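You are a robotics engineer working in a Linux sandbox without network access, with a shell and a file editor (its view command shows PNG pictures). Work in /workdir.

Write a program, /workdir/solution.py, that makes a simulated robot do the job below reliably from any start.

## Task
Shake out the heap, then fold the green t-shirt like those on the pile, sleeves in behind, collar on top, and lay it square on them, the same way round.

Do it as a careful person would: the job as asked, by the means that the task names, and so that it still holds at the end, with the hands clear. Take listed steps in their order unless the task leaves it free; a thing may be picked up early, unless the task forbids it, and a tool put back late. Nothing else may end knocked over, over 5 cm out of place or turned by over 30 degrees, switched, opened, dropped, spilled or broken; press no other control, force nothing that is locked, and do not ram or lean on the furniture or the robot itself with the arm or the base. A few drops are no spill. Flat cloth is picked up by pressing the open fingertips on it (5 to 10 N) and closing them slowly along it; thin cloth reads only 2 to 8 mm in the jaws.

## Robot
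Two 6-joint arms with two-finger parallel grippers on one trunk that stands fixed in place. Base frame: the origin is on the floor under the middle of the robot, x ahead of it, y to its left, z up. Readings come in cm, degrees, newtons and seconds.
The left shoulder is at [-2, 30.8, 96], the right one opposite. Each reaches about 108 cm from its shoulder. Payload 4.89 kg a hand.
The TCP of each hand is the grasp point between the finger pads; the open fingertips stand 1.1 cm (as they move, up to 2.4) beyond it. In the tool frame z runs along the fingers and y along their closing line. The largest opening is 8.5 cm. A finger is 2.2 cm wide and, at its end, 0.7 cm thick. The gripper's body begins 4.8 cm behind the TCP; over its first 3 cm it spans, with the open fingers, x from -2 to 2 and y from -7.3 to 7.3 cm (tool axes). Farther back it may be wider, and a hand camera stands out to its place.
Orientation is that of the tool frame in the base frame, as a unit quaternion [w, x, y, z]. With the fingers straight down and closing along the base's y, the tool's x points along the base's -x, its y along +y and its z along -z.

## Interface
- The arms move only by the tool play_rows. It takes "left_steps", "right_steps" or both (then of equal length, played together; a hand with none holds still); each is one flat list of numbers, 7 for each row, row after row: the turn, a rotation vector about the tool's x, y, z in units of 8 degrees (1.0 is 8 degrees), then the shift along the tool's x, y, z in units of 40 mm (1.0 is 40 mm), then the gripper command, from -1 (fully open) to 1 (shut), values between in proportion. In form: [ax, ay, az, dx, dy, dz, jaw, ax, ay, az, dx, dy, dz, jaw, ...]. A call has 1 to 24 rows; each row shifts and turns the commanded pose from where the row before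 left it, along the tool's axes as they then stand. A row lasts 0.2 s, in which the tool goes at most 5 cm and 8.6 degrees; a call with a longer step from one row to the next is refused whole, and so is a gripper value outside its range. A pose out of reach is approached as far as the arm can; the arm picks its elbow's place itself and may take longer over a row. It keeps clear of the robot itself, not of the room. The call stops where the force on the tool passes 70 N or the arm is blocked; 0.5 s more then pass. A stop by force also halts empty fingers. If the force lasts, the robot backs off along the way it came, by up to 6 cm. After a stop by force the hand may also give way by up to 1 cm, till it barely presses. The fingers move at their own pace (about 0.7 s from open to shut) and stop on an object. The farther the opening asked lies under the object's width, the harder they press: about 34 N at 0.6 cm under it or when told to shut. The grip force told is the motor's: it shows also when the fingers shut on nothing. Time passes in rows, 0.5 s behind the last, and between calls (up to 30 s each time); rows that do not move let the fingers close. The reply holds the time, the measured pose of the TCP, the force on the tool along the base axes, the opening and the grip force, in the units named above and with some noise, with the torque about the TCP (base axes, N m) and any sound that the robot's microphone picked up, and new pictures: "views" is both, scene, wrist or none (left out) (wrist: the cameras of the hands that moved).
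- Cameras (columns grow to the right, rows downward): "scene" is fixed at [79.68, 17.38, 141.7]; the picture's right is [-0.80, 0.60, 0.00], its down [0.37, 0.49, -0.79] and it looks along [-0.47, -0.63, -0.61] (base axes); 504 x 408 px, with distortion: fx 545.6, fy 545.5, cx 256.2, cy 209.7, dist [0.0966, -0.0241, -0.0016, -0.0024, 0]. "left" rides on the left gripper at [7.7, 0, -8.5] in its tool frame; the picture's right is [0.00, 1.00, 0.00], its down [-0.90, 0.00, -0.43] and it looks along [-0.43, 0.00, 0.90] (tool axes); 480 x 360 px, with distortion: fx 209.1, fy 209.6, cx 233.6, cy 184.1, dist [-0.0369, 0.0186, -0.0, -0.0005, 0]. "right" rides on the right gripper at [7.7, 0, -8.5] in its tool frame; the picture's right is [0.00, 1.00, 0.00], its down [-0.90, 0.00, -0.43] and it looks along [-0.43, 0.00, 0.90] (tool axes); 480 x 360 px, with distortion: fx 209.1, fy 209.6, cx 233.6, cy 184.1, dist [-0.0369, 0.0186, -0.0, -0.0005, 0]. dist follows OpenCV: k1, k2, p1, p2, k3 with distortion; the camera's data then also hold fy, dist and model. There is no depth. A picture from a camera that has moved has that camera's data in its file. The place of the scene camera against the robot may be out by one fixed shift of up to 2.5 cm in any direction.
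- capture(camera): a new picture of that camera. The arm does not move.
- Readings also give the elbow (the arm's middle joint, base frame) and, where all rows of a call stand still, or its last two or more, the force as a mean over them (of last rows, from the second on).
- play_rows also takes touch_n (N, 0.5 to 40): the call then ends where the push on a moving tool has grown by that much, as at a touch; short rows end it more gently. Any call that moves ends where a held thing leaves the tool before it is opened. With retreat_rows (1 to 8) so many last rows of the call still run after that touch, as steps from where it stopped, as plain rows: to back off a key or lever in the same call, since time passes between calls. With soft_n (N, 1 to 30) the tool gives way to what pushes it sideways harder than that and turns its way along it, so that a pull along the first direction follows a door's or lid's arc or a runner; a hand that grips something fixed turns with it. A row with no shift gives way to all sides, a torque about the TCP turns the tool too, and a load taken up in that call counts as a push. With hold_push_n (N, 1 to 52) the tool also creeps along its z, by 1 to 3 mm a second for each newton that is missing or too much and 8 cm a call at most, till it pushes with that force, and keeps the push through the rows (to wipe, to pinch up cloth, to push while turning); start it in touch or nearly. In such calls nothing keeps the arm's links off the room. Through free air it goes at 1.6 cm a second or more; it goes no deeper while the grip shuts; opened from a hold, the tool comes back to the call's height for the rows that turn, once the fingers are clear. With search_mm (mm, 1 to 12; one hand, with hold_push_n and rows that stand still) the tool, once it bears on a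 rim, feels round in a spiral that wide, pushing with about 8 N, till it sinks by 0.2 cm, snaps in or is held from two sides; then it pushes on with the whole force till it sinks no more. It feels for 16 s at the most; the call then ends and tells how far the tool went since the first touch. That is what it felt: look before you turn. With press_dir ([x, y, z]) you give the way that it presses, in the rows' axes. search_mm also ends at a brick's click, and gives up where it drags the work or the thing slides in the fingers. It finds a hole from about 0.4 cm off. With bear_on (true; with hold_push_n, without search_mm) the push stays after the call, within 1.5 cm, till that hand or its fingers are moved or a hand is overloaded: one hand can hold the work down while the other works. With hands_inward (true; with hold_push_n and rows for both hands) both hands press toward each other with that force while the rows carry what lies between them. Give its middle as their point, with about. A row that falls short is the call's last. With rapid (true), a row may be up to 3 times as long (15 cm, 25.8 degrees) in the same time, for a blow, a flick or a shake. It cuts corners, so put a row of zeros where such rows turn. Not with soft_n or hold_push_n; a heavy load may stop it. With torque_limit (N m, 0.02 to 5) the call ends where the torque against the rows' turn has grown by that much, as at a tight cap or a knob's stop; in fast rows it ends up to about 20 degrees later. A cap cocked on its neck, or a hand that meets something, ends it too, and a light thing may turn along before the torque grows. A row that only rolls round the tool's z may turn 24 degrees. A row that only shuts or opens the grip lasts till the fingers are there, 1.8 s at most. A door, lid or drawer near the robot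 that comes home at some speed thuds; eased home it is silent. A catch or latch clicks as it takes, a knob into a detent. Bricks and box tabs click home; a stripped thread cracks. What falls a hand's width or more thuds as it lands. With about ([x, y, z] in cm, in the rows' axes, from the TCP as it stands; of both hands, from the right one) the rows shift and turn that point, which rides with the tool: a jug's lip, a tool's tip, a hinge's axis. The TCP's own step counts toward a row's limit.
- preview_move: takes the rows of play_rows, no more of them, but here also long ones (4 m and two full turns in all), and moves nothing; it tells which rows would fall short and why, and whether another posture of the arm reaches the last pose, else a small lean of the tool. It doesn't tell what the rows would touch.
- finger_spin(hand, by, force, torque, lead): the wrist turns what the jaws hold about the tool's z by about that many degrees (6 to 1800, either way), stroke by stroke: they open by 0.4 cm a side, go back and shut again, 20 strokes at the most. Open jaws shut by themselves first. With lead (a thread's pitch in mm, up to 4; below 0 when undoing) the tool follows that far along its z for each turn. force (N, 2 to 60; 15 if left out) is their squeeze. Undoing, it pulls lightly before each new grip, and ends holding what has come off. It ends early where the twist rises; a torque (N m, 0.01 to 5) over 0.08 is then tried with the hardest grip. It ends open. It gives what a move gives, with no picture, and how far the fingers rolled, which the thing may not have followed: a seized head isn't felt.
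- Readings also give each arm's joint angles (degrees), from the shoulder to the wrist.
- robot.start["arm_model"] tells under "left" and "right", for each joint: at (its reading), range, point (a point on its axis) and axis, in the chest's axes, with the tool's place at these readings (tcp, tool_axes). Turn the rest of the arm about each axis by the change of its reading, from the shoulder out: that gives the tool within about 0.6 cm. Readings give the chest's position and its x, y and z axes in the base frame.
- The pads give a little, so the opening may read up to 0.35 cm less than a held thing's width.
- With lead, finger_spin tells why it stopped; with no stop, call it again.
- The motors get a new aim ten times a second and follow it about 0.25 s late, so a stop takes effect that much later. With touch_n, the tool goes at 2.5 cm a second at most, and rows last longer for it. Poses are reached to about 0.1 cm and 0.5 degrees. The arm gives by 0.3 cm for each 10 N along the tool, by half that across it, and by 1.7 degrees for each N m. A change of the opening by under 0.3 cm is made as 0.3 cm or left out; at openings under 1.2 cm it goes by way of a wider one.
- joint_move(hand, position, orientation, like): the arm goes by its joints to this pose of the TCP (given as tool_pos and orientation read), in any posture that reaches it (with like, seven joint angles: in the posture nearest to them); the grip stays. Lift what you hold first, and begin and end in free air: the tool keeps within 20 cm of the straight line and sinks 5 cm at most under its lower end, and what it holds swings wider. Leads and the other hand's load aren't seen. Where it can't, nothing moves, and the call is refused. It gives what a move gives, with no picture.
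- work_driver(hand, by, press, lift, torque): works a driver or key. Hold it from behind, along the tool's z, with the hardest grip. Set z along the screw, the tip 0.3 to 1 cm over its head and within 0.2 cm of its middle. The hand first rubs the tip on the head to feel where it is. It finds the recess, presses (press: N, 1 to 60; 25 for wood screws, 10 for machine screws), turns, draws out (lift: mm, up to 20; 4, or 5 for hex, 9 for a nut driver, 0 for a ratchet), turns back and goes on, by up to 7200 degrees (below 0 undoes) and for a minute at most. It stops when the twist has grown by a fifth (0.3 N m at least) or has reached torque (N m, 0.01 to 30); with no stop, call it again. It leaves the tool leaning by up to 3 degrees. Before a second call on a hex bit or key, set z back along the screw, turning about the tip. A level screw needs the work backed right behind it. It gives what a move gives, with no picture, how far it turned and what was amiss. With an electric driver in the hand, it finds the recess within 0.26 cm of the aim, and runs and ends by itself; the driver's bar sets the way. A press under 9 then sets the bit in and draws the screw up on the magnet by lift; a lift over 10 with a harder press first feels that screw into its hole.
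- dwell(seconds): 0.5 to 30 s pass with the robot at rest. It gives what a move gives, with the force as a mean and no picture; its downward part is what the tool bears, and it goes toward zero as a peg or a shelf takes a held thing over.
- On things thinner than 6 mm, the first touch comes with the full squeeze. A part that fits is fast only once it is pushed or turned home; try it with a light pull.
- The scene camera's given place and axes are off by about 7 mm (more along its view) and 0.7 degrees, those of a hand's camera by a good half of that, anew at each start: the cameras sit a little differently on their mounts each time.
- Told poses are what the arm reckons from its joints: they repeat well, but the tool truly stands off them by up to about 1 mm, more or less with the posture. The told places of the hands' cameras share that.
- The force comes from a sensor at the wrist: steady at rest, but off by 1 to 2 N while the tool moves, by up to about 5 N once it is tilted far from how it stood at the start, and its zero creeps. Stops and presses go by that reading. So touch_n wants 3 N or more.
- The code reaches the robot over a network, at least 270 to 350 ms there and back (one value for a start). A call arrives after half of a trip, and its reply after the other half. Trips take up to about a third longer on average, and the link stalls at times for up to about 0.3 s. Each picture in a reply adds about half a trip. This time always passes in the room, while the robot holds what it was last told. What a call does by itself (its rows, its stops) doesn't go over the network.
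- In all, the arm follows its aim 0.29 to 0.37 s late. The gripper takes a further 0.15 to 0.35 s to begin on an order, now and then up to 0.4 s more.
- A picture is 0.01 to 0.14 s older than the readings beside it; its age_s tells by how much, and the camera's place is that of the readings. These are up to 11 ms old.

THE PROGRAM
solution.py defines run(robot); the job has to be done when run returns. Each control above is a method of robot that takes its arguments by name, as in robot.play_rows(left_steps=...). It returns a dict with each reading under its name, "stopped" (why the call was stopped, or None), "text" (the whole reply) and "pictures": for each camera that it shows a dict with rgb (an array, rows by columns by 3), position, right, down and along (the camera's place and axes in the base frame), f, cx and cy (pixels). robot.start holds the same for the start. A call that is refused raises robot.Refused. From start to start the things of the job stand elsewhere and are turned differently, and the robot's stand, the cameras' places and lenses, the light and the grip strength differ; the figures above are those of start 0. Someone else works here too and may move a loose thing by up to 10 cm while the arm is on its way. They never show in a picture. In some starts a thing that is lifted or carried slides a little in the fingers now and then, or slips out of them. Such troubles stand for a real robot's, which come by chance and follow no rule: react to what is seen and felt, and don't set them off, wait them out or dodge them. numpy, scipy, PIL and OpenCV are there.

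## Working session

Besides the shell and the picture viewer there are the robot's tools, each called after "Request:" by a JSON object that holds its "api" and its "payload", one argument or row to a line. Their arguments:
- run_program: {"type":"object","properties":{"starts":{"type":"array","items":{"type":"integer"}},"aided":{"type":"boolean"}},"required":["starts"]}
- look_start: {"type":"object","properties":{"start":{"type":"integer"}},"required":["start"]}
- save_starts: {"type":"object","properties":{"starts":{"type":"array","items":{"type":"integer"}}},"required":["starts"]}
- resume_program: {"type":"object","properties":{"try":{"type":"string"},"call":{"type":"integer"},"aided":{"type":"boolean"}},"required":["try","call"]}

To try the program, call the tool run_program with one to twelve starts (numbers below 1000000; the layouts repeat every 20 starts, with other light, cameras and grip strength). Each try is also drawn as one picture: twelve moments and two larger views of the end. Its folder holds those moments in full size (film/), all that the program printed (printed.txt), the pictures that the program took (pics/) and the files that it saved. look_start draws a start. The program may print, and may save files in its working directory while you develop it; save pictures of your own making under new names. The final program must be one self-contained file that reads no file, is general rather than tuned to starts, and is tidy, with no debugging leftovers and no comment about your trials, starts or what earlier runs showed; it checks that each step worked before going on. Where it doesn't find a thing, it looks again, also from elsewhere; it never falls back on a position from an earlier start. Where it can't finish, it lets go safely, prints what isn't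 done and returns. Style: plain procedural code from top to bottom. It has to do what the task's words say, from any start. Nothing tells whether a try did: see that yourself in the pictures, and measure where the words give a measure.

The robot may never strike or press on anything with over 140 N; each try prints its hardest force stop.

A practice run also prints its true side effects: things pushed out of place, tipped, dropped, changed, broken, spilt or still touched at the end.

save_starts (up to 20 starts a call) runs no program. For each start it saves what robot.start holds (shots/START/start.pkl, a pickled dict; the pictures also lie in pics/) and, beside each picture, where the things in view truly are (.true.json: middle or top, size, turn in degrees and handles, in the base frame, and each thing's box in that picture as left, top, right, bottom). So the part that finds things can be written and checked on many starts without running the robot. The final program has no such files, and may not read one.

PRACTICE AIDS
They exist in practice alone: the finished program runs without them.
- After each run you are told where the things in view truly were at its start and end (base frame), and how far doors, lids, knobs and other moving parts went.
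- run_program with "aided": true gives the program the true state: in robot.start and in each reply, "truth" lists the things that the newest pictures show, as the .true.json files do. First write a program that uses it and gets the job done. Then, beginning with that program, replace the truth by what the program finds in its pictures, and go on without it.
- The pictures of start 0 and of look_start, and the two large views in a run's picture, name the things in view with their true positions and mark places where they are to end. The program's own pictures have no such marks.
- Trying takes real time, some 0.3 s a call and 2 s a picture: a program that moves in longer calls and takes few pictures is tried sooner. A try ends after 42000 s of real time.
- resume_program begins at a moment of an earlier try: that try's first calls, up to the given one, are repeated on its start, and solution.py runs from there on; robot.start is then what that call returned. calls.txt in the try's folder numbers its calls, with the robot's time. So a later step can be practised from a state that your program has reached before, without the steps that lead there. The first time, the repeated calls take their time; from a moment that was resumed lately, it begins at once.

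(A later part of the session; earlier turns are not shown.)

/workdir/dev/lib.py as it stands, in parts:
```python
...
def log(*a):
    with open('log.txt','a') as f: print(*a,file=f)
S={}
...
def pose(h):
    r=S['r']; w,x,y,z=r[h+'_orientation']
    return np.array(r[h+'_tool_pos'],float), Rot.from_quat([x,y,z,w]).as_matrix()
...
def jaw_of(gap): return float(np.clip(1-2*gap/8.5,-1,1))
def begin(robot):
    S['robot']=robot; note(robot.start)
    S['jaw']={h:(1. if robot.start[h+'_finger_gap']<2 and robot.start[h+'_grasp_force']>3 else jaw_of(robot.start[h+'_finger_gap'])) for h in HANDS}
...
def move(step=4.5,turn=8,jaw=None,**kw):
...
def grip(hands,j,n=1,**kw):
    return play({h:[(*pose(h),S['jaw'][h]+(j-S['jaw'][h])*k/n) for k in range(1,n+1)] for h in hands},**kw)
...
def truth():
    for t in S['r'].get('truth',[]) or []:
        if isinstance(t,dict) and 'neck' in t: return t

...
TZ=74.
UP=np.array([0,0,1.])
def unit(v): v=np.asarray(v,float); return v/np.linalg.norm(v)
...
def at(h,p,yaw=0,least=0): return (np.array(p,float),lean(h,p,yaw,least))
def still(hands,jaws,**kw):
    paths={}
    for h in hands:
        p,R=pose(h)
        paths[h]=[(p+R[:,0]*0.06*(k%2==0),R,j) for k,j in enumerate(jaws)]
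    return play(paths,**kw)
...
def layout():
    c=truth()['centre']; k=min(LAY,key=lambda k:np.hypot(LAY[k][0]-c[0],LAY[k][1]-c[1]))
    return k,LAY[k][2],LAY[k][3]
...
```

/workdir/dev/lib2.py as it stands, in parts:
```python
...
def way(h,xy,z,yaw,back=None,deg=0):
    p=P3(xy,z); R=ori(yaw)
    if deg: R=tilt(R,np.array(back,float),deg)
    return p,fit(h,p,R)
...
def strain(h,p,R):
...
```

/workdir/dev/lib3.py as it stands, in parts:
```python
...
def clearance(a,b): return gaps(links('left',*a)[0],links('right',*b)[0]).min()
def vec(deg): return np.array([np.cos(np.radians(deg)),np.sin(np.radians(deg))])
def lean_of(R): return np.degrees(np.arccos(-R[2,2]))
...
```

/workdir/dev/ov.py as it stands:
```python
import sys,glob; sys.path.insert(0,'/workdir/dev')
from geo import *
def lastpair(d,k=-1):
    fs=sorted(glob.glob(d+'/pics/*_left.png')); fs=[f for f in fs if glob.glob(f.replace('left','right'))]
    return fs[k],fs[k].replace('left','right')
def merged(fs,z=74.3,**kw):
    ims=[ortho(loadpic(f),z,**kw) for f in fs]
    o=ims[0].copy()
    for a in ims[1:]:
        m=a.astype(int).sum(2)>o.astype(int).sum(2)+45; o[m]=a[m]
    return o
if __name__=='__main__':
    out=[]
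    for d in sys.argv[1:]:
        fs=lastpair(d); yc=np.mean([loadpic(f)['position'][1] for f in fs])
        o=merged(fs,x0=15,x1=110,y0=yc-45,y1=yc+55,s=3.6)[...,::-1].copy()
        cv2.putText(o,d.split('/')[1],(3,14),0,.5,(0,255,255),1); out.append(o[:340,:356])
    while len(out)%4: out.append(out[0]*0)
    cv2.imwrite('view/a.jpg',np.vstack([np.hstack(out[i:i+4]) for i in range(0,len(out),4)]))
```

View /workdir/runs/008_start14/film.png

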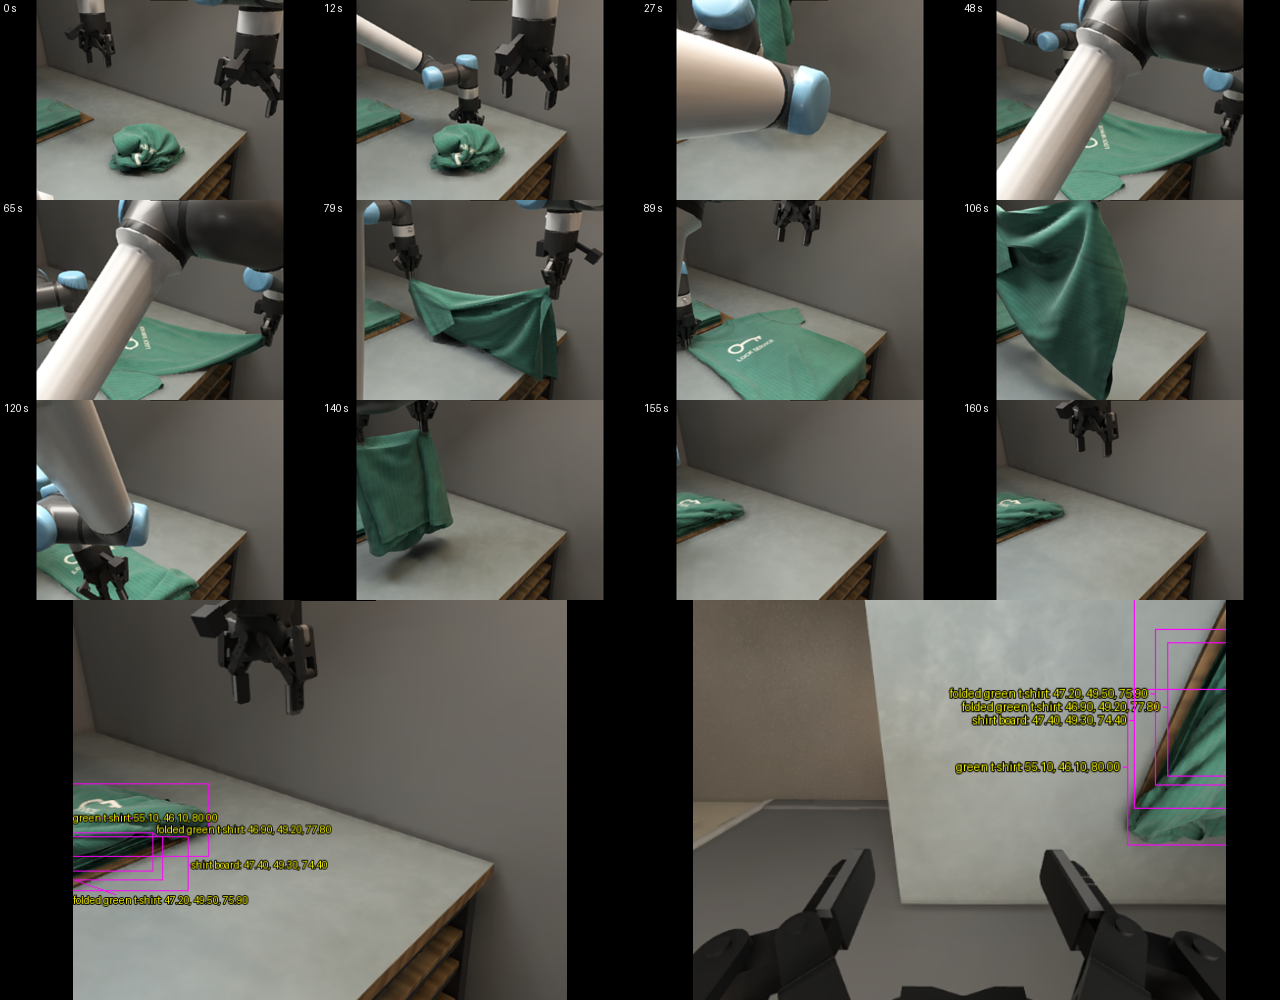

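```bash
cd /workdir; cat runs/008_start14/log.txt; ls runs/008_start14/pics | grep png; cat dev/geo.py dev/st2.py dev/mont.py; cat runs/008_start14/calls.txt | head -70
```

```text
   T own [[72.5, -6.7, 74.3], [57.5, -6.3, 74.2], [71.0, 4.3, 74.1], [66.7, -12.4, 74.1]] neck [47.2, 0.7, 74.8] open 0.13 top 86.2 real 88224
pile [46.9 49.2] -1.0
pinched t 16.3 | l [69.89, 3.29, 76.65] F[0.1, -0.6, 6.5] gap 0.4 g 44.5 | r [44.88, -34.93, 110.05] F[-0.2, -0.1, 0.5] gap 8.53 g 0.0
  short left 0.5 [ 61.95   4.59 170.64] [ 62.   5. 171.]
high t 23.6 | l [61.95, 4.59, 170.64] F[-1.2, 2.0, -5.3] gap 0.4 g 44.8 | r [40.61, -12.98, 107.95] F[1.1, -0.2, 1.7] gap 8.53 g 0.0
   T own [[61.4, -4.5, 94.1], [66.4, 5.8, 116.2], [64.4, 3.2, 171.5], [66.0, 12.1, 101.3]] neck [65.3, -2.6, 134.1] open 0.07 top 172.3 real 88539
   T own [[61.5, -4.5, 94.2], [66.5, 5.7, 116.2], [64.4, 3.2, 171.5], [66.1, 12.0, 101.3]] neck [65.2, -2.7, 134.2] open 0.07 top 172.3 real 88564
air grasp t 36.4 | l [61.94, 4.64, 170.69] F[-1.4, 1.8, -5.6] gap 0.4 g 44.5 | r [61.8, -4.14, 95.48] F[0.2, 0.0, 3.2] gap 0.28 g 44.8
d 75.72088285275073
spread t 40.3 | l [52.13, 35.79, 131.91] F[0.8, 1.0, -1.5] gap 0.4 g 44.2 | r [52.16, -37.88, 132.0] F[0.6, 0.7, 0.6] gap 0.24 g 44.6
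laid t 48.0 | l [81.54, 35.92, 83.91] F[-0.6, -0.7, -0.4] gap 0.4 g 44.7 | r [81.52, -37.93, 83.95] F[0.2, 0.2, 1.0] gap 0.24 g 44.6
   T own [[81.5, -39.2, 81.7], [54.0, -6.2, 74.5], [83.9, 38.5, 75.1], [37.4, -13.2, 74.1]] neck [50.1, 21.9, 74.2] open 0.65 top 84.6 real 88886
y0,y1 -41.39016267894124 -90
pinched t 65.2 | l [43.4, 8.92, 76.66] F[0.0, -1.1, 5.9] gap 0.28 g 10.8 | r [81.49, -37.92, 83.96] F[-0.1, 0.8, 0.1] gap 0.24 g 45.0
room 58.55625288940087
xs 54
side hold t 69.8 | l [70.08, 28.43, 130.76] F[-0.4, -0.3, -0.3] gap 0.28 g 10.4 | r [70.09, -32.46, 139.3] F[0.1, 0.5, -0.9] gap 0.24 g 44.8
   T own [[70.7, -33.5, 136.9], [70.3, -34.4, 94.5], [72.6, 17.3, 78.4], [67.6, 14.7, 111.1]] neck [70.5, 31.3, 114.2] open 0.11 top 139.9 real 89134
flat t 82.5 | l [40.93, 28.46, 77.06] F[-0.2, -0.2, 1.0] gap 0.28 g 10.2 | r [32.75, -32.5, 76.93] F[0.9, 0.5, 0.2] gap 0.24 g 44.5
   T own [[31.3, -26.9, 65.2], [76.3, -25.8, 66.1], [91.0, 20.1, 74.3], [57.0, 15.0, 74.1]] neck [54.7, 32.2, 74.3] open 0.73 top 76.2 real 89371
B from hem 10.643747110599136
pinched t 100.9 | l [40.91, 28.47, 77.06] F[-0.4, -0.2, 0.9] gap 0.28 g 9.8 | r [41.01, -22.84, 76.66] F[0.2, 0.9, 6.5] gap 0.2 g 10.2
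fold hang t 106.1 | l [38.07, 28.28, 129.98] F[-0.2, -0.1, -0.5] gap 0.28 g 10.7 | r [38.17, -22.95, 129.87] F[0.1, 0.8, -0.4] gap 0.2 g 10.2
   T own [[44.0, -24.6, 113.1], [41.9, -22.4, 88.1], [45.7, 19.0, 77.9], [34.5, 20.2, 107.3]] neck [40.7, 31.9, 113.7] open 0.17 top 128.6 real 89637
z laid t 117.2 | l [33.12, 28.63, 77.28] F[1.1, 0.5, 4.1] gap 0.28 g 10.0 | r [33.11, -22.72, 77.08] F[0.9, 0.3, 0.9] gap 0.2 g 10.0
look strip t 123.5 | l [51.02, 20.59, 113.99] F[-0.8, -1.2, 0.1] gap 8.53 g 0.0 | r [51.01, -19.44, 113.92] F[0.8, 0.2, -0.1] gap 8.53 g 0.0
   T own [[46.5, -26.4, 68.9], [47.0, -23.6, 74.2], [39.8, 17.8, 74.1], [51.3, 20.7, 75.8]] neck [46.3, 34.6, 75.5] open 0.45 top 78.9 real 89793
 edges 4 [-0.8 25.5] w 26.25
 edges 12 [-0.5 26. ] w 26.5
 edges 22 [-0.2 26. ] w 26.25
 edges 32.7 [ 0.  24.8] w 24.75
 edges 42 [ 0.  23.5] w 23.5
 edges 50 [ 0.2 25. ] w 24.75
pinched t 135.7 | l [35.16, -4.33, 76.63] F[0.6, -0.6, 7.8] gap 0.28 g 10.4 | r [55.77, -4.22, 76.79] F[0.6, 1.0, 7.2] gap 0.48 g 9.0
phi 0 reach 79.5 79.5
  short right 0.5 [ 55.6    8.1  118.59] [ 55.75         7.85625289 119.        ]
package up t 140.2 | l [35.25, 7.74, 118.79] F[0.3, -0.3, -0.6] gap 0.28 g 10.0 | r [55.6, 8.1, 118.59] F[0.1, 0.1, -1.0] gap 0.24 g 45.0
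   T own [[45.6, 4.6, 90.9], [55.4, 3.8, 86.4], [53.5, 7.1, 84.2], [41.9, 7.7, 88.1]] neck [47.9, 15.0, 75.8] open 0.12 top 117.7 real 89988
over pile t 146.5 | l [71.13, 59.06, 120.76] F[0.1, -0.1, 0.0] gap 0.28 g 9.6 | r [70.66, 38.43, 120.72] F[1.1, 0.4, 1.5] gap 0.24 g 44.3
   T own [[67.9, 45.4, 94.9], [67.9, 36.9, 90.8], [71.5, 37.3, 87.5], [69.7, 51.0, 89.3]] neck [73.8, 44.7, 78.5] open 0.11 top 122.2 real 90070
  stopped: stopped in row 1 (left hand): the arm was blocked (arm near the other arm); the commanded pose is now the measured one
  short left 12.9 [39.43 59.77 90.08] [29.0838102  59.88756315 82.4       ]
  short right 13.0 [39.19 39.01 90.09] [28.72167277 39.14072348 82.4       ]
placed t 153.2 | l [39.43, 59.77, 90.08] F[0.7, 0.9, -0.4] gap 0.28 g 9.9 | r [39.19, 39.01, 90.09] F[0.1, 0.1, 1.7] gap 0.24 g 44.5
   T own [[58.6, 47.7, 79.2], [58.4, 40.1, 79.0], [62.2, 38.3, 79.1], [61.1, 54.3, 78.9]] neck [73.3, 45.4, 74.2] open 0.3 top 89.3 real 90165
   T own [[58.7, 47.7, 79.2], [58.4, 40.1, 79.0], [62.2, 38.3, 79.1], [61.2, 54.3, 78.9]] neck [73.3, 45.4, 74.2] open 0.32 top 85.7 real 90190
pile now (array([46.9, 49.2]), -1.0)
000_left.png
000_right.png
000_scene.png
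001_left.png
001_right.png
002_left.png
002_right.png
004_left.png
014_right.png
015_right.png
025_left.png
031_left.png
031_right.png
031_scene.png
037_right.png
037_scene.png
041_left.png
041_right.png
041_scene.png
047_left.png
047_right.png
052_left.png
052_right.png
052_scene.png
053_left.png
053_right.png
053_scene.png
058_left.png
058_right.png
058_scene.png
import numpy as np, cv2, pickle, json
def K_of(p): return np.array([[p['f'],0,p['cx']],[0,p.get('fy',p['f']),p['cy']],[0,0,1.]])
def Rc(p): return np.array([p['right'],p['down'],p['along']],float)
def project(p,P):
    P=np.asarray(P,float).reshape(-1,3)
    c=(P-np.array(p['position']))@Rc(p).T
    z=np.maximum(c[:,2],1e-3)
    x=c[:,0]/z;y=c[:,1]/z
    k1,k2,p1,p2,k3=p['dist']; r2=np.minimum(x*x+y*y,4)
    g=1+k1*r2+k2*r2*r2+k3*r2**3
    xd=x*g+2*p1*x*y+p2*(r2+2*x*x); yd=y*g+p1*(r2+2*y*y)+2*p2*x*y
    uv=np.stack([xd*p['f']+p['cx'],yd*p.get('fy',p['f'])+p['cy']],1)
    uv[(c[:,2]<=1)|(x*x+y*y>3.9)]=-1000
    return uv
def rays(p,uv):
    n=cv2.undistortPoints(np.asarray(uv,float).reshape(-1,1,2),K_of(p),np.array(p['dist'],float)).reshape(-1,2)
    return np.c_[n,np.ones(len(n))]@Rc(p)
def on_plane(p,uv,z):
    d=rays(p,uv); o=np.array(p['position']); return o+d*((z-o[2])/d[:,2])[:,None]
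def ortho(p,z,x0=10,x1=120,y0=-70,y1=130,s=4):
    xs=np.arange(x1,x0,-1/s); ys=np.arange(y1,y0,-1/s)
    X,Y=np.meshgrid(xs,ys,indexing='ij')
    uv=project(p,np.stack([X.ravel(),Y.ravel(),np.full(X.size,z)],1)).astype(np.float32).reshape(*X.shape,2)
    return cv2.remap(p['rgb'],uv[...,0],uv[...,1],cv2.INTER_LINEAR)
def loadpic(path):
    p=json.load(open(path.replace('.png','.json'))); p['rgb']=cv2.imread(path)[...,::-1].copy(); return p
import sys,glob,os; sys.path.insert(0,'/workdir/dev')
from ov import *
# one row per run: every downward look after the first n, rectified
skip=int(sys.argv[1]); ncol=int(sys.argv[2]); rows=[]
for d in sys.argv[3:]:
    row=[]; ids=sorted({os.path.basename(f)[:3] for f in glob.glob(d+'/pics/*.png')})
    for i in ids:
        if int(i)<skip: continue
        fs=[f for f in glob.glob(f'{d}/pics/{i}_*.png') if 'scene' not in f]
        fs=[f for f in fs if loadpic(f)['along'][2]<-.95 and loadpic(f)['position'][2]>108]
        if not fs: continue
        yc=np.mean([loadpic(x)['position'][1] for x in fs]); xc=np.mean([loadpic(x)['position'][0] for x in fs])+4
        o=merged(fs,x0=xc-39,x1=xc+39,y0=yc-47,y1=yc+47,s=3.5)[...,::-1].copy()[:270,:326]
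        cv2.putText(o,d.split('start')[1]+' '+i,(3,14),0,.5,(0,0,255),1); row.append(o)
    row=row[:ncol]
    while len(row)<ncol: row.append(np.zeros((270,326,3),np.uint8))
    rows.append(np.hstack(row))
cv2.imwrite('view/a.jpg',np.vstack(rows))
import sys,cv2,numpy as np,glob,os
# usage: mont.py out cols scale files...
out,cols,sc=sys.argv[1],int(sys.argv[2]),float(sys.argv[3]); fs=sys.argv[4:]
ims=[]
for f in fs:
    im=cv2.imread(f); im=cv2.resize(im,None,fx=sc,fy=sc,interpolation=cv2.INTER_AREA if sc<1 else cv2.INTER_CUBIC)
    lab=f.split('/')[1][:3]+f.split('/')[1].split('start')[-1].join([':',' ']) if f.startswith('runs') else ''
    cv2.putText(im,lab+os.path.basename(f)[:-4],(3,13),0,.45,(0,255,255),1); ims.append(im)
H=max(i.shape[0] for i in ims);W=max(i.shape[1] for i in ims)
rows=-(-len(ims)//cols); M=np.zeros((rows*H,cols*W,3),np.uint8)
for k,i in enumerate(ims): M[k//cols*H:k//cols*H+i.shape[0],k%cols*W:k%cols*W+i.shape[1]]=i
cv2.imwrite(out,M)
1 2.1 s play_rows
2 5.6 s play_rows
3 9.6 s play_rows
4 12.1 s play_rows
5 16.3 s play_rows
6 22.2 s play_rows
7 23.6 s play_rows
8 27.3 s play_rows
9 28.7 s dwell
10 29.1 s capture
11 31.0 s play_rows
12 33.2 s play_rows
13 36.4 s play_rows
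14 40.3 s play_rows
15 42.1 s play_rows
16 48.0 s play_rows
17 50.8 s play_rows
18 53.9 s play_rows
19 57.1 s play_rows
20 65.2 s play_rows
21 69.8 s play_rows
22 72.4 s play_rows
23 78.8 s play_rows
24 82.5 s play_rows
25 85.2 s play_rows
26 88.6 s play_rows
27 92.8 s play_rows
28 100.9 s play_rows
29 106.1 s play_rows
30 113.5 s play_rows
31 117.2 s play_rows
32 120.2 s play_rows
33 123.5 s play_rows
34 127.5 s play_rows
35 135.7 s play_rows
36 140.2 s play_rows
37 146.5 s play_rows
38 152.1 s play_rows
39 153.2 s play_rows
40 155.3 s play_rows
41 158.9 s play_rows
```

```bash
cd /workdir; ls runs/008_start18/pics | grep png | tr '\n' ' '; python3 dev/mont.py view/a.jpg 3 1 $(ls runs/008_start18/pics/*.png | tail -8); cat dev/ov.py; tail -12 runs/008_start18/log.txt
```

```text
000_left.png 000_right.png 000_scene.png 001_left.png 001_right.png 002_left.png 002_right.png 004_left.png 012_right.png 014_right.png 024_left.png 030_left.png 030_right.png 030_scene.png 036_right.png 036_scene.png 040_left.png 040_right.png 040_scene.png 047_left.png 047_right.png 052_left.png 052_right.png 052_scene.png 054_left.png 054_right.png 054_scene.png 058_left.png 058_right.png 058_scene.png import sys,glob; sys.path.insert(0,'/workdir/dev')
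from geo import *
def lastpair(d,k=-1):
    fs=sorted(glob.glob(d+'/pics/*_left.png')); fs=[f for f in fs if glob.glob(f.replace('left','right'))]
    return fs[k],fs[k].replace('left','right')
def merged(fs,z=74.3,**kw):
    ims=[ortho(loadpic(f),z,**kw) for f in fs]
    o=ims[0].copy()
    for a in ims[1:]:
        m=a.astype(int).sum(2)>o.astype(int).sum(2)+45; o[m]=a[m]
    return o
if __name__=='__main__':
    out=[]
    for d in sys.argv[1:]:
        fs=lastpair(d); yc=np.mean([loadpic(f)['position'][1] for f in fs])
        o=merged(fs,x0=15,x1=110,y0=yc-45,y1=yc+55,s=3.6)[...,::-1].copy()
        cv2.putText(o,d.split('/')[1],(3,14),0,.5,(0,255,255),1); out.append(o[:340,:356])
    while len(out)%4: out.append(out[0]*0)
    cv2.imwrite('view/a.jpg',np.vstack([np.hstack(out[i:i+4]) for i in range(0,len(out),4)]))
  short right 0.6 [ 55.84   3.42 118.48] [ 55.5          3.32708692 119.        ]
package up t 133.0 | l [33.93, 3.2, 118.76] F[-0.6, 0.0, -0.3] gap 0.56 g 26.1 | r [55.84, 3.42, 118.48] F[0.0, -0.7, -0.6] gap 0.73 g 11.2
   T own [[35.7, 2.2, 87.2], [55.2, 4.2, 87.8], [45.3, 4.1, 88.9], [44.4, 5.0, 90.2]] neck [44.6, 6.9, 81.9] open 0.09 top 118.2 real 89945
over pile t 140.5 | l [74.23, 58.15, 122.6] F[-0.5, 0.3, -0.9] gap 0.53 g 25.2 | r [76.18, 36.69, 120.84] F[0.2, 6.9, -0.4] gap 0.63 g 8.0
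   T own [[74.0, 57.3, 91.0], [79.8, 38.2, 92.9], [76.1, 47.7, 93.4], [76.7, 48.5, 93.7]] neck [81.5, 47.5, 87.0] open 0.09 top 122.9 real 90062
  stopped: stopped in row 24 (left hand): the arm was blocked (arm near the other arm); the commanded pose is now the measured one
  short left 9.3 [38.54 54.62 87.46] [30.80674254 54.06101615 82.4       ]
  short right 7.1 [40.33 33.34 86.48] [34.54017836 32.88764946 82.4       ]
placed t 146.5 | l [38.54, 54.62, 87.46] F[-0.7, 0.5, -1.1] gap 0.53 g 25.3 | r [40.33, 33.34, 86.48] F[-0.1, 2.2, 0.0] gap 0.59 g 6.1
   T own [[60.9, 57.4, 79.1], [64.4, 34.3, 79.0], [64.7, 45.7, 79.6], [63.7, 48.9, 79.1]] neck [69.7, 48.1, 75.7] open 0.28 top 87.2 real 90162
   T own [[60.9, 57.4, 79.1], [64.4, 34.3, 79.0], [64.7, 45.7, 79.6], [63.7, 48.9, 79.1]] neck [69.7, 48.2, 75.7] open 0.3 top 83.7 real 90192
pile now (array([50.4, 46.6]), 10.0)
```

View /workdir/view/a.jpg

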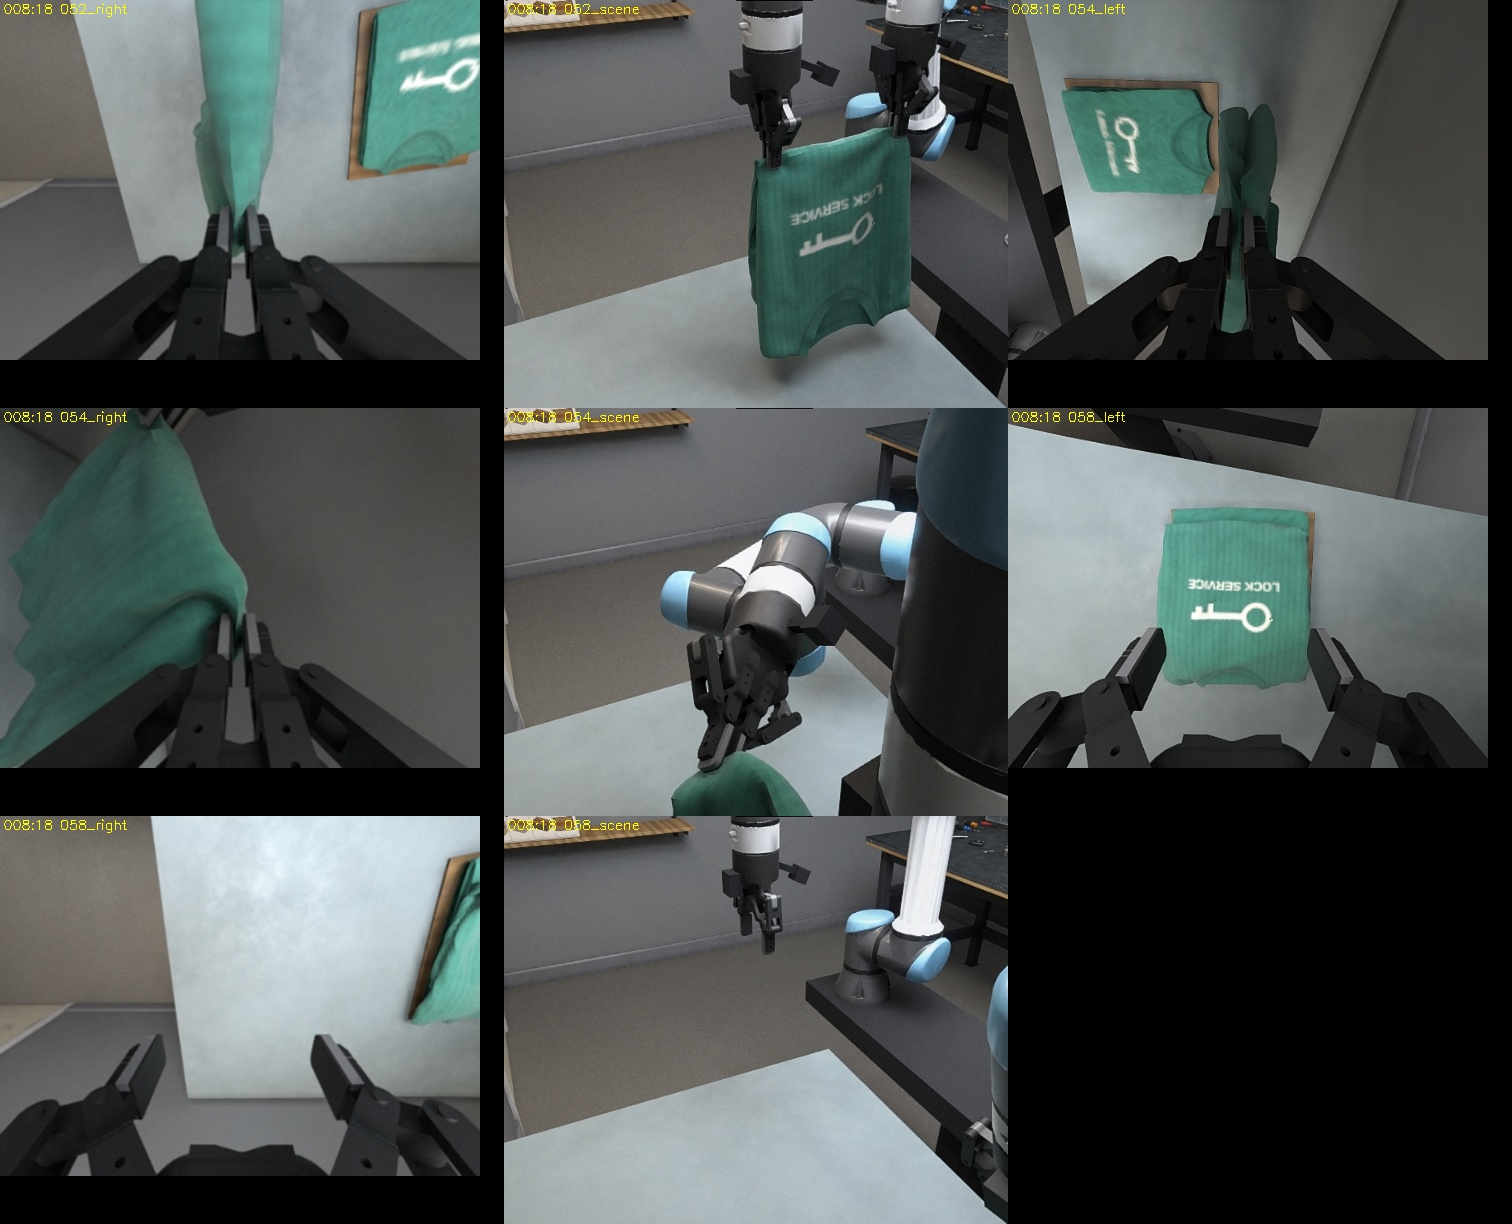

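```bash
cd /workdir; cat > /tmp/dom.py <<'E'
exec(open('dev/lib.py').read()+open('dev/lib2.py').read()+open('dev/lib3.py').read())
def chk(pc,pa,PZ,yl=90,yr_=90,out=0):
    e=vec(pa); n=vec(pa+90); res=[]
    for t,z in ((21,40),(0,21),(-10,11),(-17.5,3.5)):
        P={h:way(h,pc+e*t+n*s*12.3,PZ+z,pa+y,-n*s,out) for h,s,y in (('left',1,yl),('right',-1,yr_))}
        res.append((sum(strain(h,p,R[None])[0] for h,(p,R) in P.items()),clearance(P['left'],P['right']),lean_of(P['left'][1]),lean_of(P['right'][1])))
    r=np.array(res); return r[:,0].max(),r[:,1].min(),r[-1,2:].max(),r[0,2:].max()
for PZ,pa,ys in ((74,0,range(-20,40,6)),(78.8,-8,range(24,64,5)),(78.8,10,range(24,64,5))):
  for yl,yr_,out in ((90,90,0),(-90,90,0),(90,90,12),(-90,90,12)):
    print('PZ',PZ,'pa',pa,'yaws',yl,yr_,'out',out)
    for x in (47,52,57,62,67):
        print('  x',x,' '.join('y%d:%s'%(y,'%d/%d/%d/%d'%chk(np.array([x,y],float),pa,PZ,yl,yr_,out)) for y in ys))
E
python3 /tmp/dom.py
```

```text
PZ 74 pa 0 yaws 90 90 out 0
  x 47 y-20:0/9/27/2 y-14:0/8/21/0 y-8:0/8/12/0 y-2:0/9/4/0 y4:0/9/6/0 y10:0/9/16/0 y16:0/10/24/0 y22:0/9/29/4 y28:0/10/32/12 y34:0/6/31/21
  x 52 y-20:0/8/17/10 y-14:0/9/12/4 y-8:0/9/4/0 y-2:0/10/0/0 y4:0/10/0/0 y10:0/9/8/0 y16:0/9/13/5 y22:0/9/18/12 y28:0/10/20/19 y34:0/10/20/27
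  x 57 y-20:0/9/6/17 y-14:0/10/2/10 y-8:0/10/0/5 y-2:0/10/0/2 y4:0/10/0/2 y10:0/10/0/8 y16:0/9/4/13 y22:0/10/8/20 y28:0/10/10/27 y34:0/10/8/36
  x 62 y-20:0/10/0/25 y-14:0/10/0/20 y-8:0/10/0/15 y-2:0/10/0/9 y4:0/10/0/10 y10:0/10/0/16 y16:0/10/0/21 y22:0/10/0/28 y28:0/10/0/36 y34:0/10/0/46
  x 67 y-20:0/10/0/34 y-14:0/10/0/28 y-8:0/10/0/22 y-2:0/10/0/18 y4:0/10/0/20 y10:0/10/0/25 y16:0/10/0/30 y22:0/10/0/38 y28:0/10/0/46 y34:0/10/0/61
PZ 74 pa 0 yaws -90 90 out 0
  x 47 y-20:0/13/27/2 y-14:0/11/21/0 y-8:0/11/12/0 y-2:0/14/4/0 y4:0/13/6/0 y10:0/13/16/0 y16:0/15/24/0 y22:0/10/29/4 y28:0/11/32/12 y34:0/6/31/21
  x 52 y-20:0/12/17/10 y-14:0/14/12/4 y-8:0/14/4/0 y-2:0/15/0/0 y4:0/15/0/0 y10:0/13/8/0 y16:0/13/13/5 y22:0/13/18/12 y28:0/12/20/19 y34:0/10/20/27
  x 57 y-20:0/14/6/17 y-14:0/15/2/10 y-8:0/15/0/5 y-2:0/15/0/2 y4:0/15/0/2 y10:0/15/0/8 y16:0/14/4/13 y22:0/15/8/20 y28:0/15/10/27 y34:0/11/8/36
  x 62 y-20:0/15/0/25 y-14:0/15/0/20 y-8:0/15/0/15 y-2:0/15/0/9 y4:0/15/0/10 y10:0/15/0/16 y16:0/15/0/21 y22:0/15/0/28 y28:0/14/0/36 y34:0/13/0/46
  x 67 y-20:0/15/0/34 y-14:0/15/0/28 y-8:0/15/0/22 y-2:0/15/0/18 y4:0/15/0/20 y10:0/15/0/25 y16:0/15/0/30 y22:0/15/0/38 y28:0/15/0/46 y34:0/14/0/61
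PZ 74 pa 0 yaws 90 90 out 12
  x 47 y-20:0/13/30/12 y-14:0/12/23/12 y-8:0/12/18/12 y-2:0/12/10/12 y4:0/11/12/12 y10:0/12/21/12 y16:0/12/26/12 y22:0/13/34/12 y28:0/12/36/15 y34:0/7/32/22
  x 52 y-20:0/12/18/12 y-14:0/13/16/12 y-8:0/13/12/12 y-2:0/13/12/12 y4:0/13/12/12 y10:0/12/13/12 y16:0/13/20/12 y22:0/13/24/13 y28:0/13/24/22 y34:0/11/25/28
  x 57 y-20:0/13/14/20 y-14:0/13/12/13 y-8:0/13/12/12 y-2:0/13/12/12 y4:0/13/12/12 y10:0/13/12/12 y16:0/12/12/16 y22:0/13/14/22 y28:0/13/14/27 y34:0/13/16/36
  x 62 y-20:0/13/12/27 y-14:0/13/12/21 y-8:0/13/12/17 y-2:0/13/12/13 y4:0/13/12/16 y10:0/13/12/20 y16:0/13/12/23 y22:0/13/12/29 y28:0/13/12/35 y34:0/13/12/46
  x 67 y-20:0/13/12/35 y-14:0/13/12/29 y-8:0/13/12/25 y-2:0/13/12/19 y4:0/13/12/21 y10:0/13/12/27 y16:0/13/12/31 y22:0/13/12/40 y28:0/13/12/48 y34:0/13/12/61
PZ 74 pa 0 yaws -90 90 out 12
  x 47 y-20:0/18/30/12 y-14:0/17/23/12 y-8:0/18/18/12 y-2:0/17/10/12 y4:0/17/12/12 y10:0/18/21/12 y16:0/18/26/12 y22:0/17/34/12 y28:0/12/36/15 y34:0/7/32/22
  x 52 y-20:0/18/18/12 y-14:0/18/16/12 y-8:0/18/12/12 y-2:0/18/12/12 y4:0/18/12/12 y10:0/18/13/12 y16:0/18/20/12 y22:0/19/24/13 y28:0/16/24/22 y34:0/11/25/28
  x 57 y-20:0/19/14/20 y-14:0/18/12/13 y-8:0/18/12/12 y-2:0/19/12/12 y4:0/19/12/12 y10:0/18/12/12 y16:0/18/12/16 y22:0/19/14/22 y28:0/19/14/27 y34:0/16/16/36
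  x 62 y-20:0/19/12/27 y-14:0/19/12/21 y-8:0/19/12/17 y-2:0/19/12/13 y4:0/19/12/16 y10:0/19/12/20 y16:0/19/12/23 y22:0/19/12/29 y28:0/19/12/35 y34:0/19/12/46
  x 67 y-20:0/19/12/35 y-14:0/19/12/29 y-8:0/19/12/25 y-2:0/19/12/19 y4:0/19/12/21 y10:0/19/12/27 y16:0/19/12/31 y22:0/19/12/40 y28:0/19/12/48 y34:0/19/12/61
PZ 78.8 pa -8 yaws 90 90 out 0
  x 47 y24:0/10/23/6 y29:0/6/23/12 y34:0/2/21/19 y39:0/0/17/26 y44:0/-1/12/33 y49:0/-1/6/42 y54:0/-3/0/55 y59:0/-4/9/77
  x 52 y24:0/10/11/13 y29:0/10/12/19 y34:0/8/11/25 y39:0/5/8/33 y44:0/4/4/42 y49:0/2/0/52 y54:0/1/2/70 y59:3/-1/13/77
  x 57 y24:0/10/2/21 y29:0/10/2/27 y34:0/10/2/33 y39:0/9/0/42 y44:0/8/0/50 y49:0/6/0/66 y54:2/5/5/76 y59:6/1/17/76
  x 62 y24:0/10/0/29 y29:0/10/0/36 y34:0/10/0/42 y39:0/10/0/53 y44:0/9/0/65 y49:2/8/0/78 y54:6/9/9/76 y59:9/7/21/76
  x 67 y24:0/10/0/38 y29:0/10/0/45 y34:0/10/0/54 y39:0/10/0/70 y44:2/10/0/76 y49:5/10/4/76 y54:9/11/15/76 y59:13/8/28/76
PZ 78.8 pa -8 yaws -90 90 out 0
  x 47 y24:0/10/23/6 y29:0/6/23/12 y34:0/2/21/19 y39:0/0/17/26 y44:0/-1/12/33 y49:0/-1/6/42 y54:0/-3/2/55 y59:0/-4/9/77
  x 52 y24:0/12/11/13 y29:0/10/12/19 y34:0/8/11/25 y39:0/5/8/33 y44:0/4/4/42 y49:0/2/0/52 y54:0/1/2/70 y59:3/-1/13/77
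  x 57 y24:0/13/2/21 y29:0/12/2/27 y34:0/11/2/33 y39:0/9/0/42 y44:0/8/0/50 y49:0/6/0/66 y54:2/5/5/76 y59:6/1/17/76
  x 62 y24:0/14/0/29 y29:0/12/0/36 y34:0/11/0/42 y39:0/10/0/53 y44:0/9/0/65 y49:2/8/0/78 y54:6/9/9/76 y59:9/7/21/76
  x 67 y24:0/14/0/38 y29:0/13/0/45 y34:0/12/0/54 y39:0/11/0/70 y44:2/10/0/76 y49:5/10/4/76 y54:9/11/15/76 y59:13/8/28/76
PZ 78.8 pa -8 yaws 90 90 out 12
  x 47 y24:0/11/25/12 y29:0/7/26/15 y34:0/3/24/20 y39:0/0/22/27 y44:0/-1/15/34 y49:0/-3/12/43 y54:0/-2/12/54 y59:0/-3/12/77
  x 52 y24:0/13/18/16 y29:0/10/15/20 y34:0/7/14/27 y39:0/4/14/33 y44:0/3/12/41 y49:0/2/12/52 y54:0/1/12/70 y59:3/0/12/77
  x 57 y24:0/13/12/23 y29:0/13/12/29 y34:0/11/12/35 y39:0/9/12/41 y44:0/8/12/51 y49:0/6/12/66 y54:2/5/12/76 y59:6/3/17/76
  x 62 y24:0/13/12/31 y29:0/13/12/37 y34:0/13/12/44 y39:0/13/12/51 y44:0/12/12/65 y49:2/10/12/76 y54:6/9/12/76 y59:9/6/22/76
  x 67 y24:0/13/12/39 y29:0/13/12/45 y34:0/13/12/54 y39:0/13/12/70 y44:2/13/12/76 y49:5/13/12/76 y54:9/13/15/76 y59:13/11/27/76
PZ 78.8 pa -8 yaws -90 90 out 12
  x 47 y24:0/11/25/12 y29:0/7/26/15 y34:0/3/24/20 y39:0/0/22/27 y44:0/-1/15/34 y49:0/-3/12/43 y54:0/-2/12/54 y59:0/-3/12/77
  x 52 y24:0/14/18/16 y29:0/10/15/20 y34:0/7/14/27 y39:0/4/14/33 y44:0/3/12/41 y49:0/2/12/52 y54:0/1/12/70 y59:3/0/12/77
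  x 57 y24:0/18/12/23 y29:0/14/12/29 y34:0/11/12/35 y39:0/9/12/41 y44:0/8/12/51 y49:0/6/12/66 y54:2/5/12/76 y59:6/3/17/76
  x 62 y24:0/19/12/31 y29:0/19/12/37 y34:0/17/12/44 y39:0/15/12/51 y44:0/12/12/65 y49:2/10/12/76 y54:6/9/12/76 y59:9/6/22/76
  x 67 y24:0/19/12/39 y29:0/19/12/45 y34:0/19/12/54 y39:0/19/12/70 y44:2/17/12/76 y49:5/15/12/76 y54:9/13/15/76 y59:13/11/27/76
PZ 78.8 pa 10 yaws 90 90 out 0
  x 47 y24:0/9/27/20 y29:0/8/32/27 y34:0/10/32/33 y39:0/7/30/42 y44:0/3/25/53 y49:0/2/20/77 y54:3/1/12/77 y59:8/0/6/75
  x 52 y24:0/9/17/27 y29:0/9/20/33 y34:0/9/20/42 y39:0/10/18/53 y44:0/9/16/70 y49:3/7/10/76 y54:6/5/6/76 y59:10/3/4/77
  x 57 y24:0/9/8/36 y29:0/9/9/42 y34:0/10/10/53 y39:0/10/8/67 y44:2/10/6/76 y49:6/10/2/76 y54:10/10/0/76 y59:13/6/8/76
  x 62 y24:0/10/0/45 y29:0/10/0/55 y34:0/10/0/70 y39:2/10/0/78 y44:6/10/0/76 y49:9/10/0/76 y54:13/10/2/76 y59:17/11/13/74
  x 67 y24:0/10/0/58 y29:0/10/0/76 y34:3/10/0/76 y39:6/10/0/76 y44:9/10/0/76 y49:13/10/0/76 y54:16/10/8/76 y59:20/12/18/76
PZ 78.8 pa 10 yaws -90 90 out 0
  x 47 y24:0/12/27/20 y29:0/9/32/27 y34:0/10/33/33 y39:0/7/30/42 y44:0/3/25/53 y49:0/2/20/77 y54:3/1/12/77 y59:8/0/6/75
  x 52 y24:0/14/18/27 y29:0/13/21/33 y34:0/12/21/42 y39:0/11/18/53 y44:0/9/16/70 y49:3/7/10/76 y54:6/5/6/76 y59:10/3/4/77
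  x 57 y24:0/12/8/36 y29:0/13/9/42 y34:0/15/10/53 y39:0/12/9/67 y44:2/12/6/76 y49:6/10/2/76 y54:10/10/0/76 y59:13/6/8/76
  x 62 y24:0/15/0/45 y29:0/15/0/55 y34:0/15/0/70 y39:2/14/0/78 y44:6/13/0/76 y49:9/12/0/76 y54:13/12/2/76 y59:17/11/13/74
  x 67 y24:0/15/0/58 y29:0/15/0/76 y34:3/15/0/76 y39:6/15/0/76 y44:9/14/0/76 y49:13/13/0/76 y54:16/13/8/76 y59:20/16/18/76
PZ 78.8 pa 10 yaws 90 90 out 12
  x 47 y24:0/12/30/23 y29:0/13/35/29 y34:0/10/36/35 y39:0/7/35/43 y44:0/4/29/53 y49:0/2/24/76 y54:3/1/17/77 y59:8/1/12/77
  x 52 y24:0/12/19/29 y29:0/13/24/35 y34:0/13/22/43 y39:0/11/24/53 y44:0/8/17/70 y49:3/6/17/76 y54:6/6/12/76 y59:10/5/12/76
  x 57 y24:0/13/15/36 y29:0/13/15/42 y34:0/13/19/53 y39:0/13/18/68 y44:2/13/12/76 y49:6/11/12/76 y54:10/10/12/76 y59:13/9/12/76
  x 62 y24:0/13/12/47 y29:0/13/12/55 y34:0/13/12/70 y39:2/13/12/76 y44:6/13/12/76 y49:9/13/12/76 y54:13/13/12/76 y59:17/13/14/76
  x 67 y24:0/13/12/59 y29:0/13/12/77 y34:3/13/12/76 y39:6/13/12/76 y44:9/13/12/76 y49:13/13/12/76 y54:16/13/12/76 y59:20/14/20/74
PZ 78.8 pa 10 yaws -90 90 out 12
  x 47 y24:0/18/30/23 y29:0/15/35/29 y34:0/10/36/35 y39:0/7/35/43 y44:0/4/29/53 y49:0/2/24/76 y54:3/1/17/77 y59:8/1/12/77
  x 52 y24:0/18/19/29 y29:0/18/24/35 y34:0/14/22/43 y39:0/11/24/53 y44:0/8/17/70 y49:3/6/17/76 y54:6/6/12/76 y59:10/5/12/76
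  x 57 y24:0/18/15/36 y29:0/18/15/42 y34:0/18/19/53 y39:0/15/18/68 y44:2/13/12/76 y49:6/11/12/76 y54:10/10/12/76 y59:13/9/12/76
  x 62 y24:0/19/12/47 y29:0/19/12/55 y34:0/19/12/70 y39:2/19/12/76 y44:6/18/12/76 y49:9/16/12/76 y54:13/15/12/76 y59:17/13/14/76
  x 67 y24:0/19/12/59 y29:0/19/12/77 y34:3/19/12/76 y39:6/19/12/76 y44:9/19/12/76 y49:13/19/12/76 y54:16/19/12/76 y59:20/17/20/74
```

```bash
cd /workdir; for d in runs/008_*; do echo -n "$d: "; grep -E "^(pinched|air grasp|high|package up|side hold|fold hang)" $d/log.txt | sed -E 's/ t [0-9.]+ \| l \[[^]]*\] F\[[^]]*\] gap ([0-9.]+) g ([0-9.]+) \| r \[[^]]*\] F\[[^]]*\] gap ([0-9.]+) g ([0-9.]+)/ L\1:\2 R\3:\4;/; s/pinched/P/; s/air grasp/AIR/; s/package up/PU/; s/side hold/SH/; s/fold hang/FH/; s/ R8.5[0-9]*:0.[0-9]//' | tr '\n' ' '; echo; done
```

```text
runs/008_start0: P L0.36:34.6; high L0.36:33.6; AIR L0.36:34.3 R0.27:20.9; P L0.39:12.5 R0.24:34.1; SH L0.39:11.9 R0.24:33.6; P L0.39:12.1 R0.48:6.9; FH L0.39:11.2 R0.48:7.0; P L0.0:26.1 R0.0:26.4; P L0.0:24.5 R0.0:27.6; 
runs/008_start1: P L0.5:7.9; high L0.47:6.7; AIR L0.47:6.6 R0.36:5.5; P L0.32:29.2 R0.32:5.3; SH L0.32:29.5 R0.32:5.1; P L0.32:28.5 R0.32:7.1; FH L0.32:28.8 R0.29:5.3; P L0.36:32.8 R0.29:32.9; PU L0.36:33.0 R0.25:33.1; 
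runs/008_start11: P L0.65:4.1; high L0.0:21.7; 
runs/008_start12: P L0.61:4.9; high L0.58:3.8; AIR L0.58:3.3 R0.32:5.1; P L0.32:22.7 R0.32:5.1; SH L0.32:22.5 R0.32:4.5; P L0.29:22.4 R0.29:6.5; FH L0.29:22.2 R0.25:6.2; P L0.0:20.3 R0.0:18.8; P L0.0:20.3 R0.0:19.6; 
runs/008_start14: P L0.4:44.5; high L0.4:44.8; AIR L0.4:44.5 R0.28:44.8; P L0.28:10.8 R0.24:45.0; SH L0.28:10.4 R0.24:44.8; P L0.28:9.8 R0.2:10.2; FH L0.28:10.7 R0.2:10.2; P L0.28:10.4 R0.48:9.0; PU L0.28:10.0 R0.24:45.0; 
runs/008_start15: P L0.6:6.7; high L0.56:5.4; AIR L0.56:4.8 R0.24:31.7; P L0.44:10.7 R0.24:31.8; SH L0.4:9.8 R0.24:31.9; P L0.4:9.8 R0.4:18.9; FH L0.4:9.4 R0.4:31.6; P L0.72:21.3 R0.64:26.3; PU L0.72:21.4 R0.64:26.1; 
runs/008_start16: P L0.44:21.8; high L0.4:22.0; AIR L0.4:22.0 R0.27:21.5; P L0.36:21.8 R0.23:21.9; SH L0.36:21.7 R0.23:21.6; P L0.36:22.0 R0.4:21.8; FH L0.36:22.0 R0.4:22.0; P L0.76:17.7 R0.71:17.2; PU L0.76:17.9 R0.67:16.3; 
runs/008_start18: P L0.45:36.0; high L0.45:36.1; AIR L0.45:35.7 R0.24:36.4; P L0.35:35.2 R0.24:36.3; SH L0.35:36.0 R0.24:35.9; P L0.35:36.0 R0.49:6.4; FH L0.35:35.3 R0.45:6.1; P L0.59:28.0 R0.77:11.8; PU L0.56:26.1 R0.73:11.2; 
runs/008_start19: P L0.43:20.6; high L0.41:21.0; AIR L0.41:20.8 R0.24:21.1; P L0.41:20.6 R0.24:21.0; SH L0.41:21.1 R0.24:20.7; P L0.41:20.8 R0.36:21.2; FH L0.41:20.9 R0.36:20.9; P L0.84:8.7 R0.84:17.5; PU L0.8:7.5 R0.71:14.8; 
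runs/008_start3: P L0.43:20.2; high L0.4:20.0; AIR L0.4:19.0 R0.33:19.7; P L0.36:19.5 R0.33:19.6; SH L0.36:19.2 R0.33:19.8; P L0.33:19.8 R0.33:2.9; FH L0.33:20.3 R0.26:2.3; P L0.4:20.0 R0.49:4.6; PU L0.4:19.9 R0.23:19.8; 
runs/008_start6: P L0.55:6.6; high L0.55:5.9; AIR L0.55:5.5 R0.23:45.1; P L0.35:44.4 R0.2:45.3; SH L0.35:44.4 R0.2:45.1; P L0.35:44.3 R0.29:45.2; FH L0.35:45.2 R0.29:45.1; P L0.49:12.6 R0.67:23.1; PU L0.49:11.0 R0.64:22.3; 
runs/008_start9: P L0.64:4.6; high L0.41:35.4; AIR L0.41:35.8 R0.2:36.1; P L0.32:12.7 R0.2:35.6; SH L0.32:12.4 R0.2:35.9; P L0.32:11.9 R0.28:6.8; FH L0.32:11.0 R0.28:6.5; P L0.52:6.0 R0.32:5.0; PU L0.52:5.5 R0.28:3.9; 
```

```bash
cd /workdir; cat > dev/e8a.py <<'E'
def run(robot):
    begin(robot); T=truth(); k,yr,xn=layout()
    c=np.array(T['centre']); tip=np.array(T['own_corners'][2])
    g=tip[:2]+unit((c-tip)[:2])*1.5
    move(right=at('right',[45,min(-35,yr-10),110]),left=way('left',g,95,0))
    def gf(): return S['r']['left_finger_gap'],S['r']['left_grasp_force']
    for i in range(6):
        mode=(i+k)%6; gap=4.5
        move(left=way('left',g,TZ+3.0,0),jaw=jaw_of(gap))
        if mode==0: still(['left'],[jaw_of(gap)]*3+[jaw_of(gap*f) for f in np.linspace(.9,0,10)]+[1,1],hold_push_n=7)
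        elif mode==1:
            still(['left'],[jaw_of(gap)]*3+[jaw_of(2.7),jaw_of(1.25),jaw_of(1.25)],hold_push_n=7); grip(['left'],1)
        elif mode==2:
            still(['left'],[jaw_of(gap)]*3+[jaw_of(2.7),jaw_of(1.25),jaw_of(1.25)],hold_push_n=7); grip(['left'],jaw_of(.1)); log('  mid',gf()); 
        else: still(['left'],[jaw_of(gap)]*3+[jaw_of(gap*.6),1,1],hold_push_n=7)
        out=[gf()]
        if gf()[1]<14:
            for rem in [(mode+j)%3 for j in range(3)]:
                w=[.2,gf()[0]+.35,1.5][rem]
                grip(['left'],jaw_of(w)); a=gf(); grip(['left'],1); out+=['R%d'%rem,a,gf()]
                if gf()[1]>=14: break
        move(left=(pose('left')[0]+UP*2.5,None)); out+=['up',gf()]
        log('RES',k,'i',i,'mode',mode,*out,'t',S['r']['t'])
        move(left=(pose('left')[0]-UP*1.5,None),jaw=jaw_of(gap)); grip(['left'],jaw_of(gap))
    move(left=way('left',g,95,0))
E
cat dev/lib.py dev/lib2.py dev/lib3.py dev/e8a.py > solution.py
```

```text
(no output)
```

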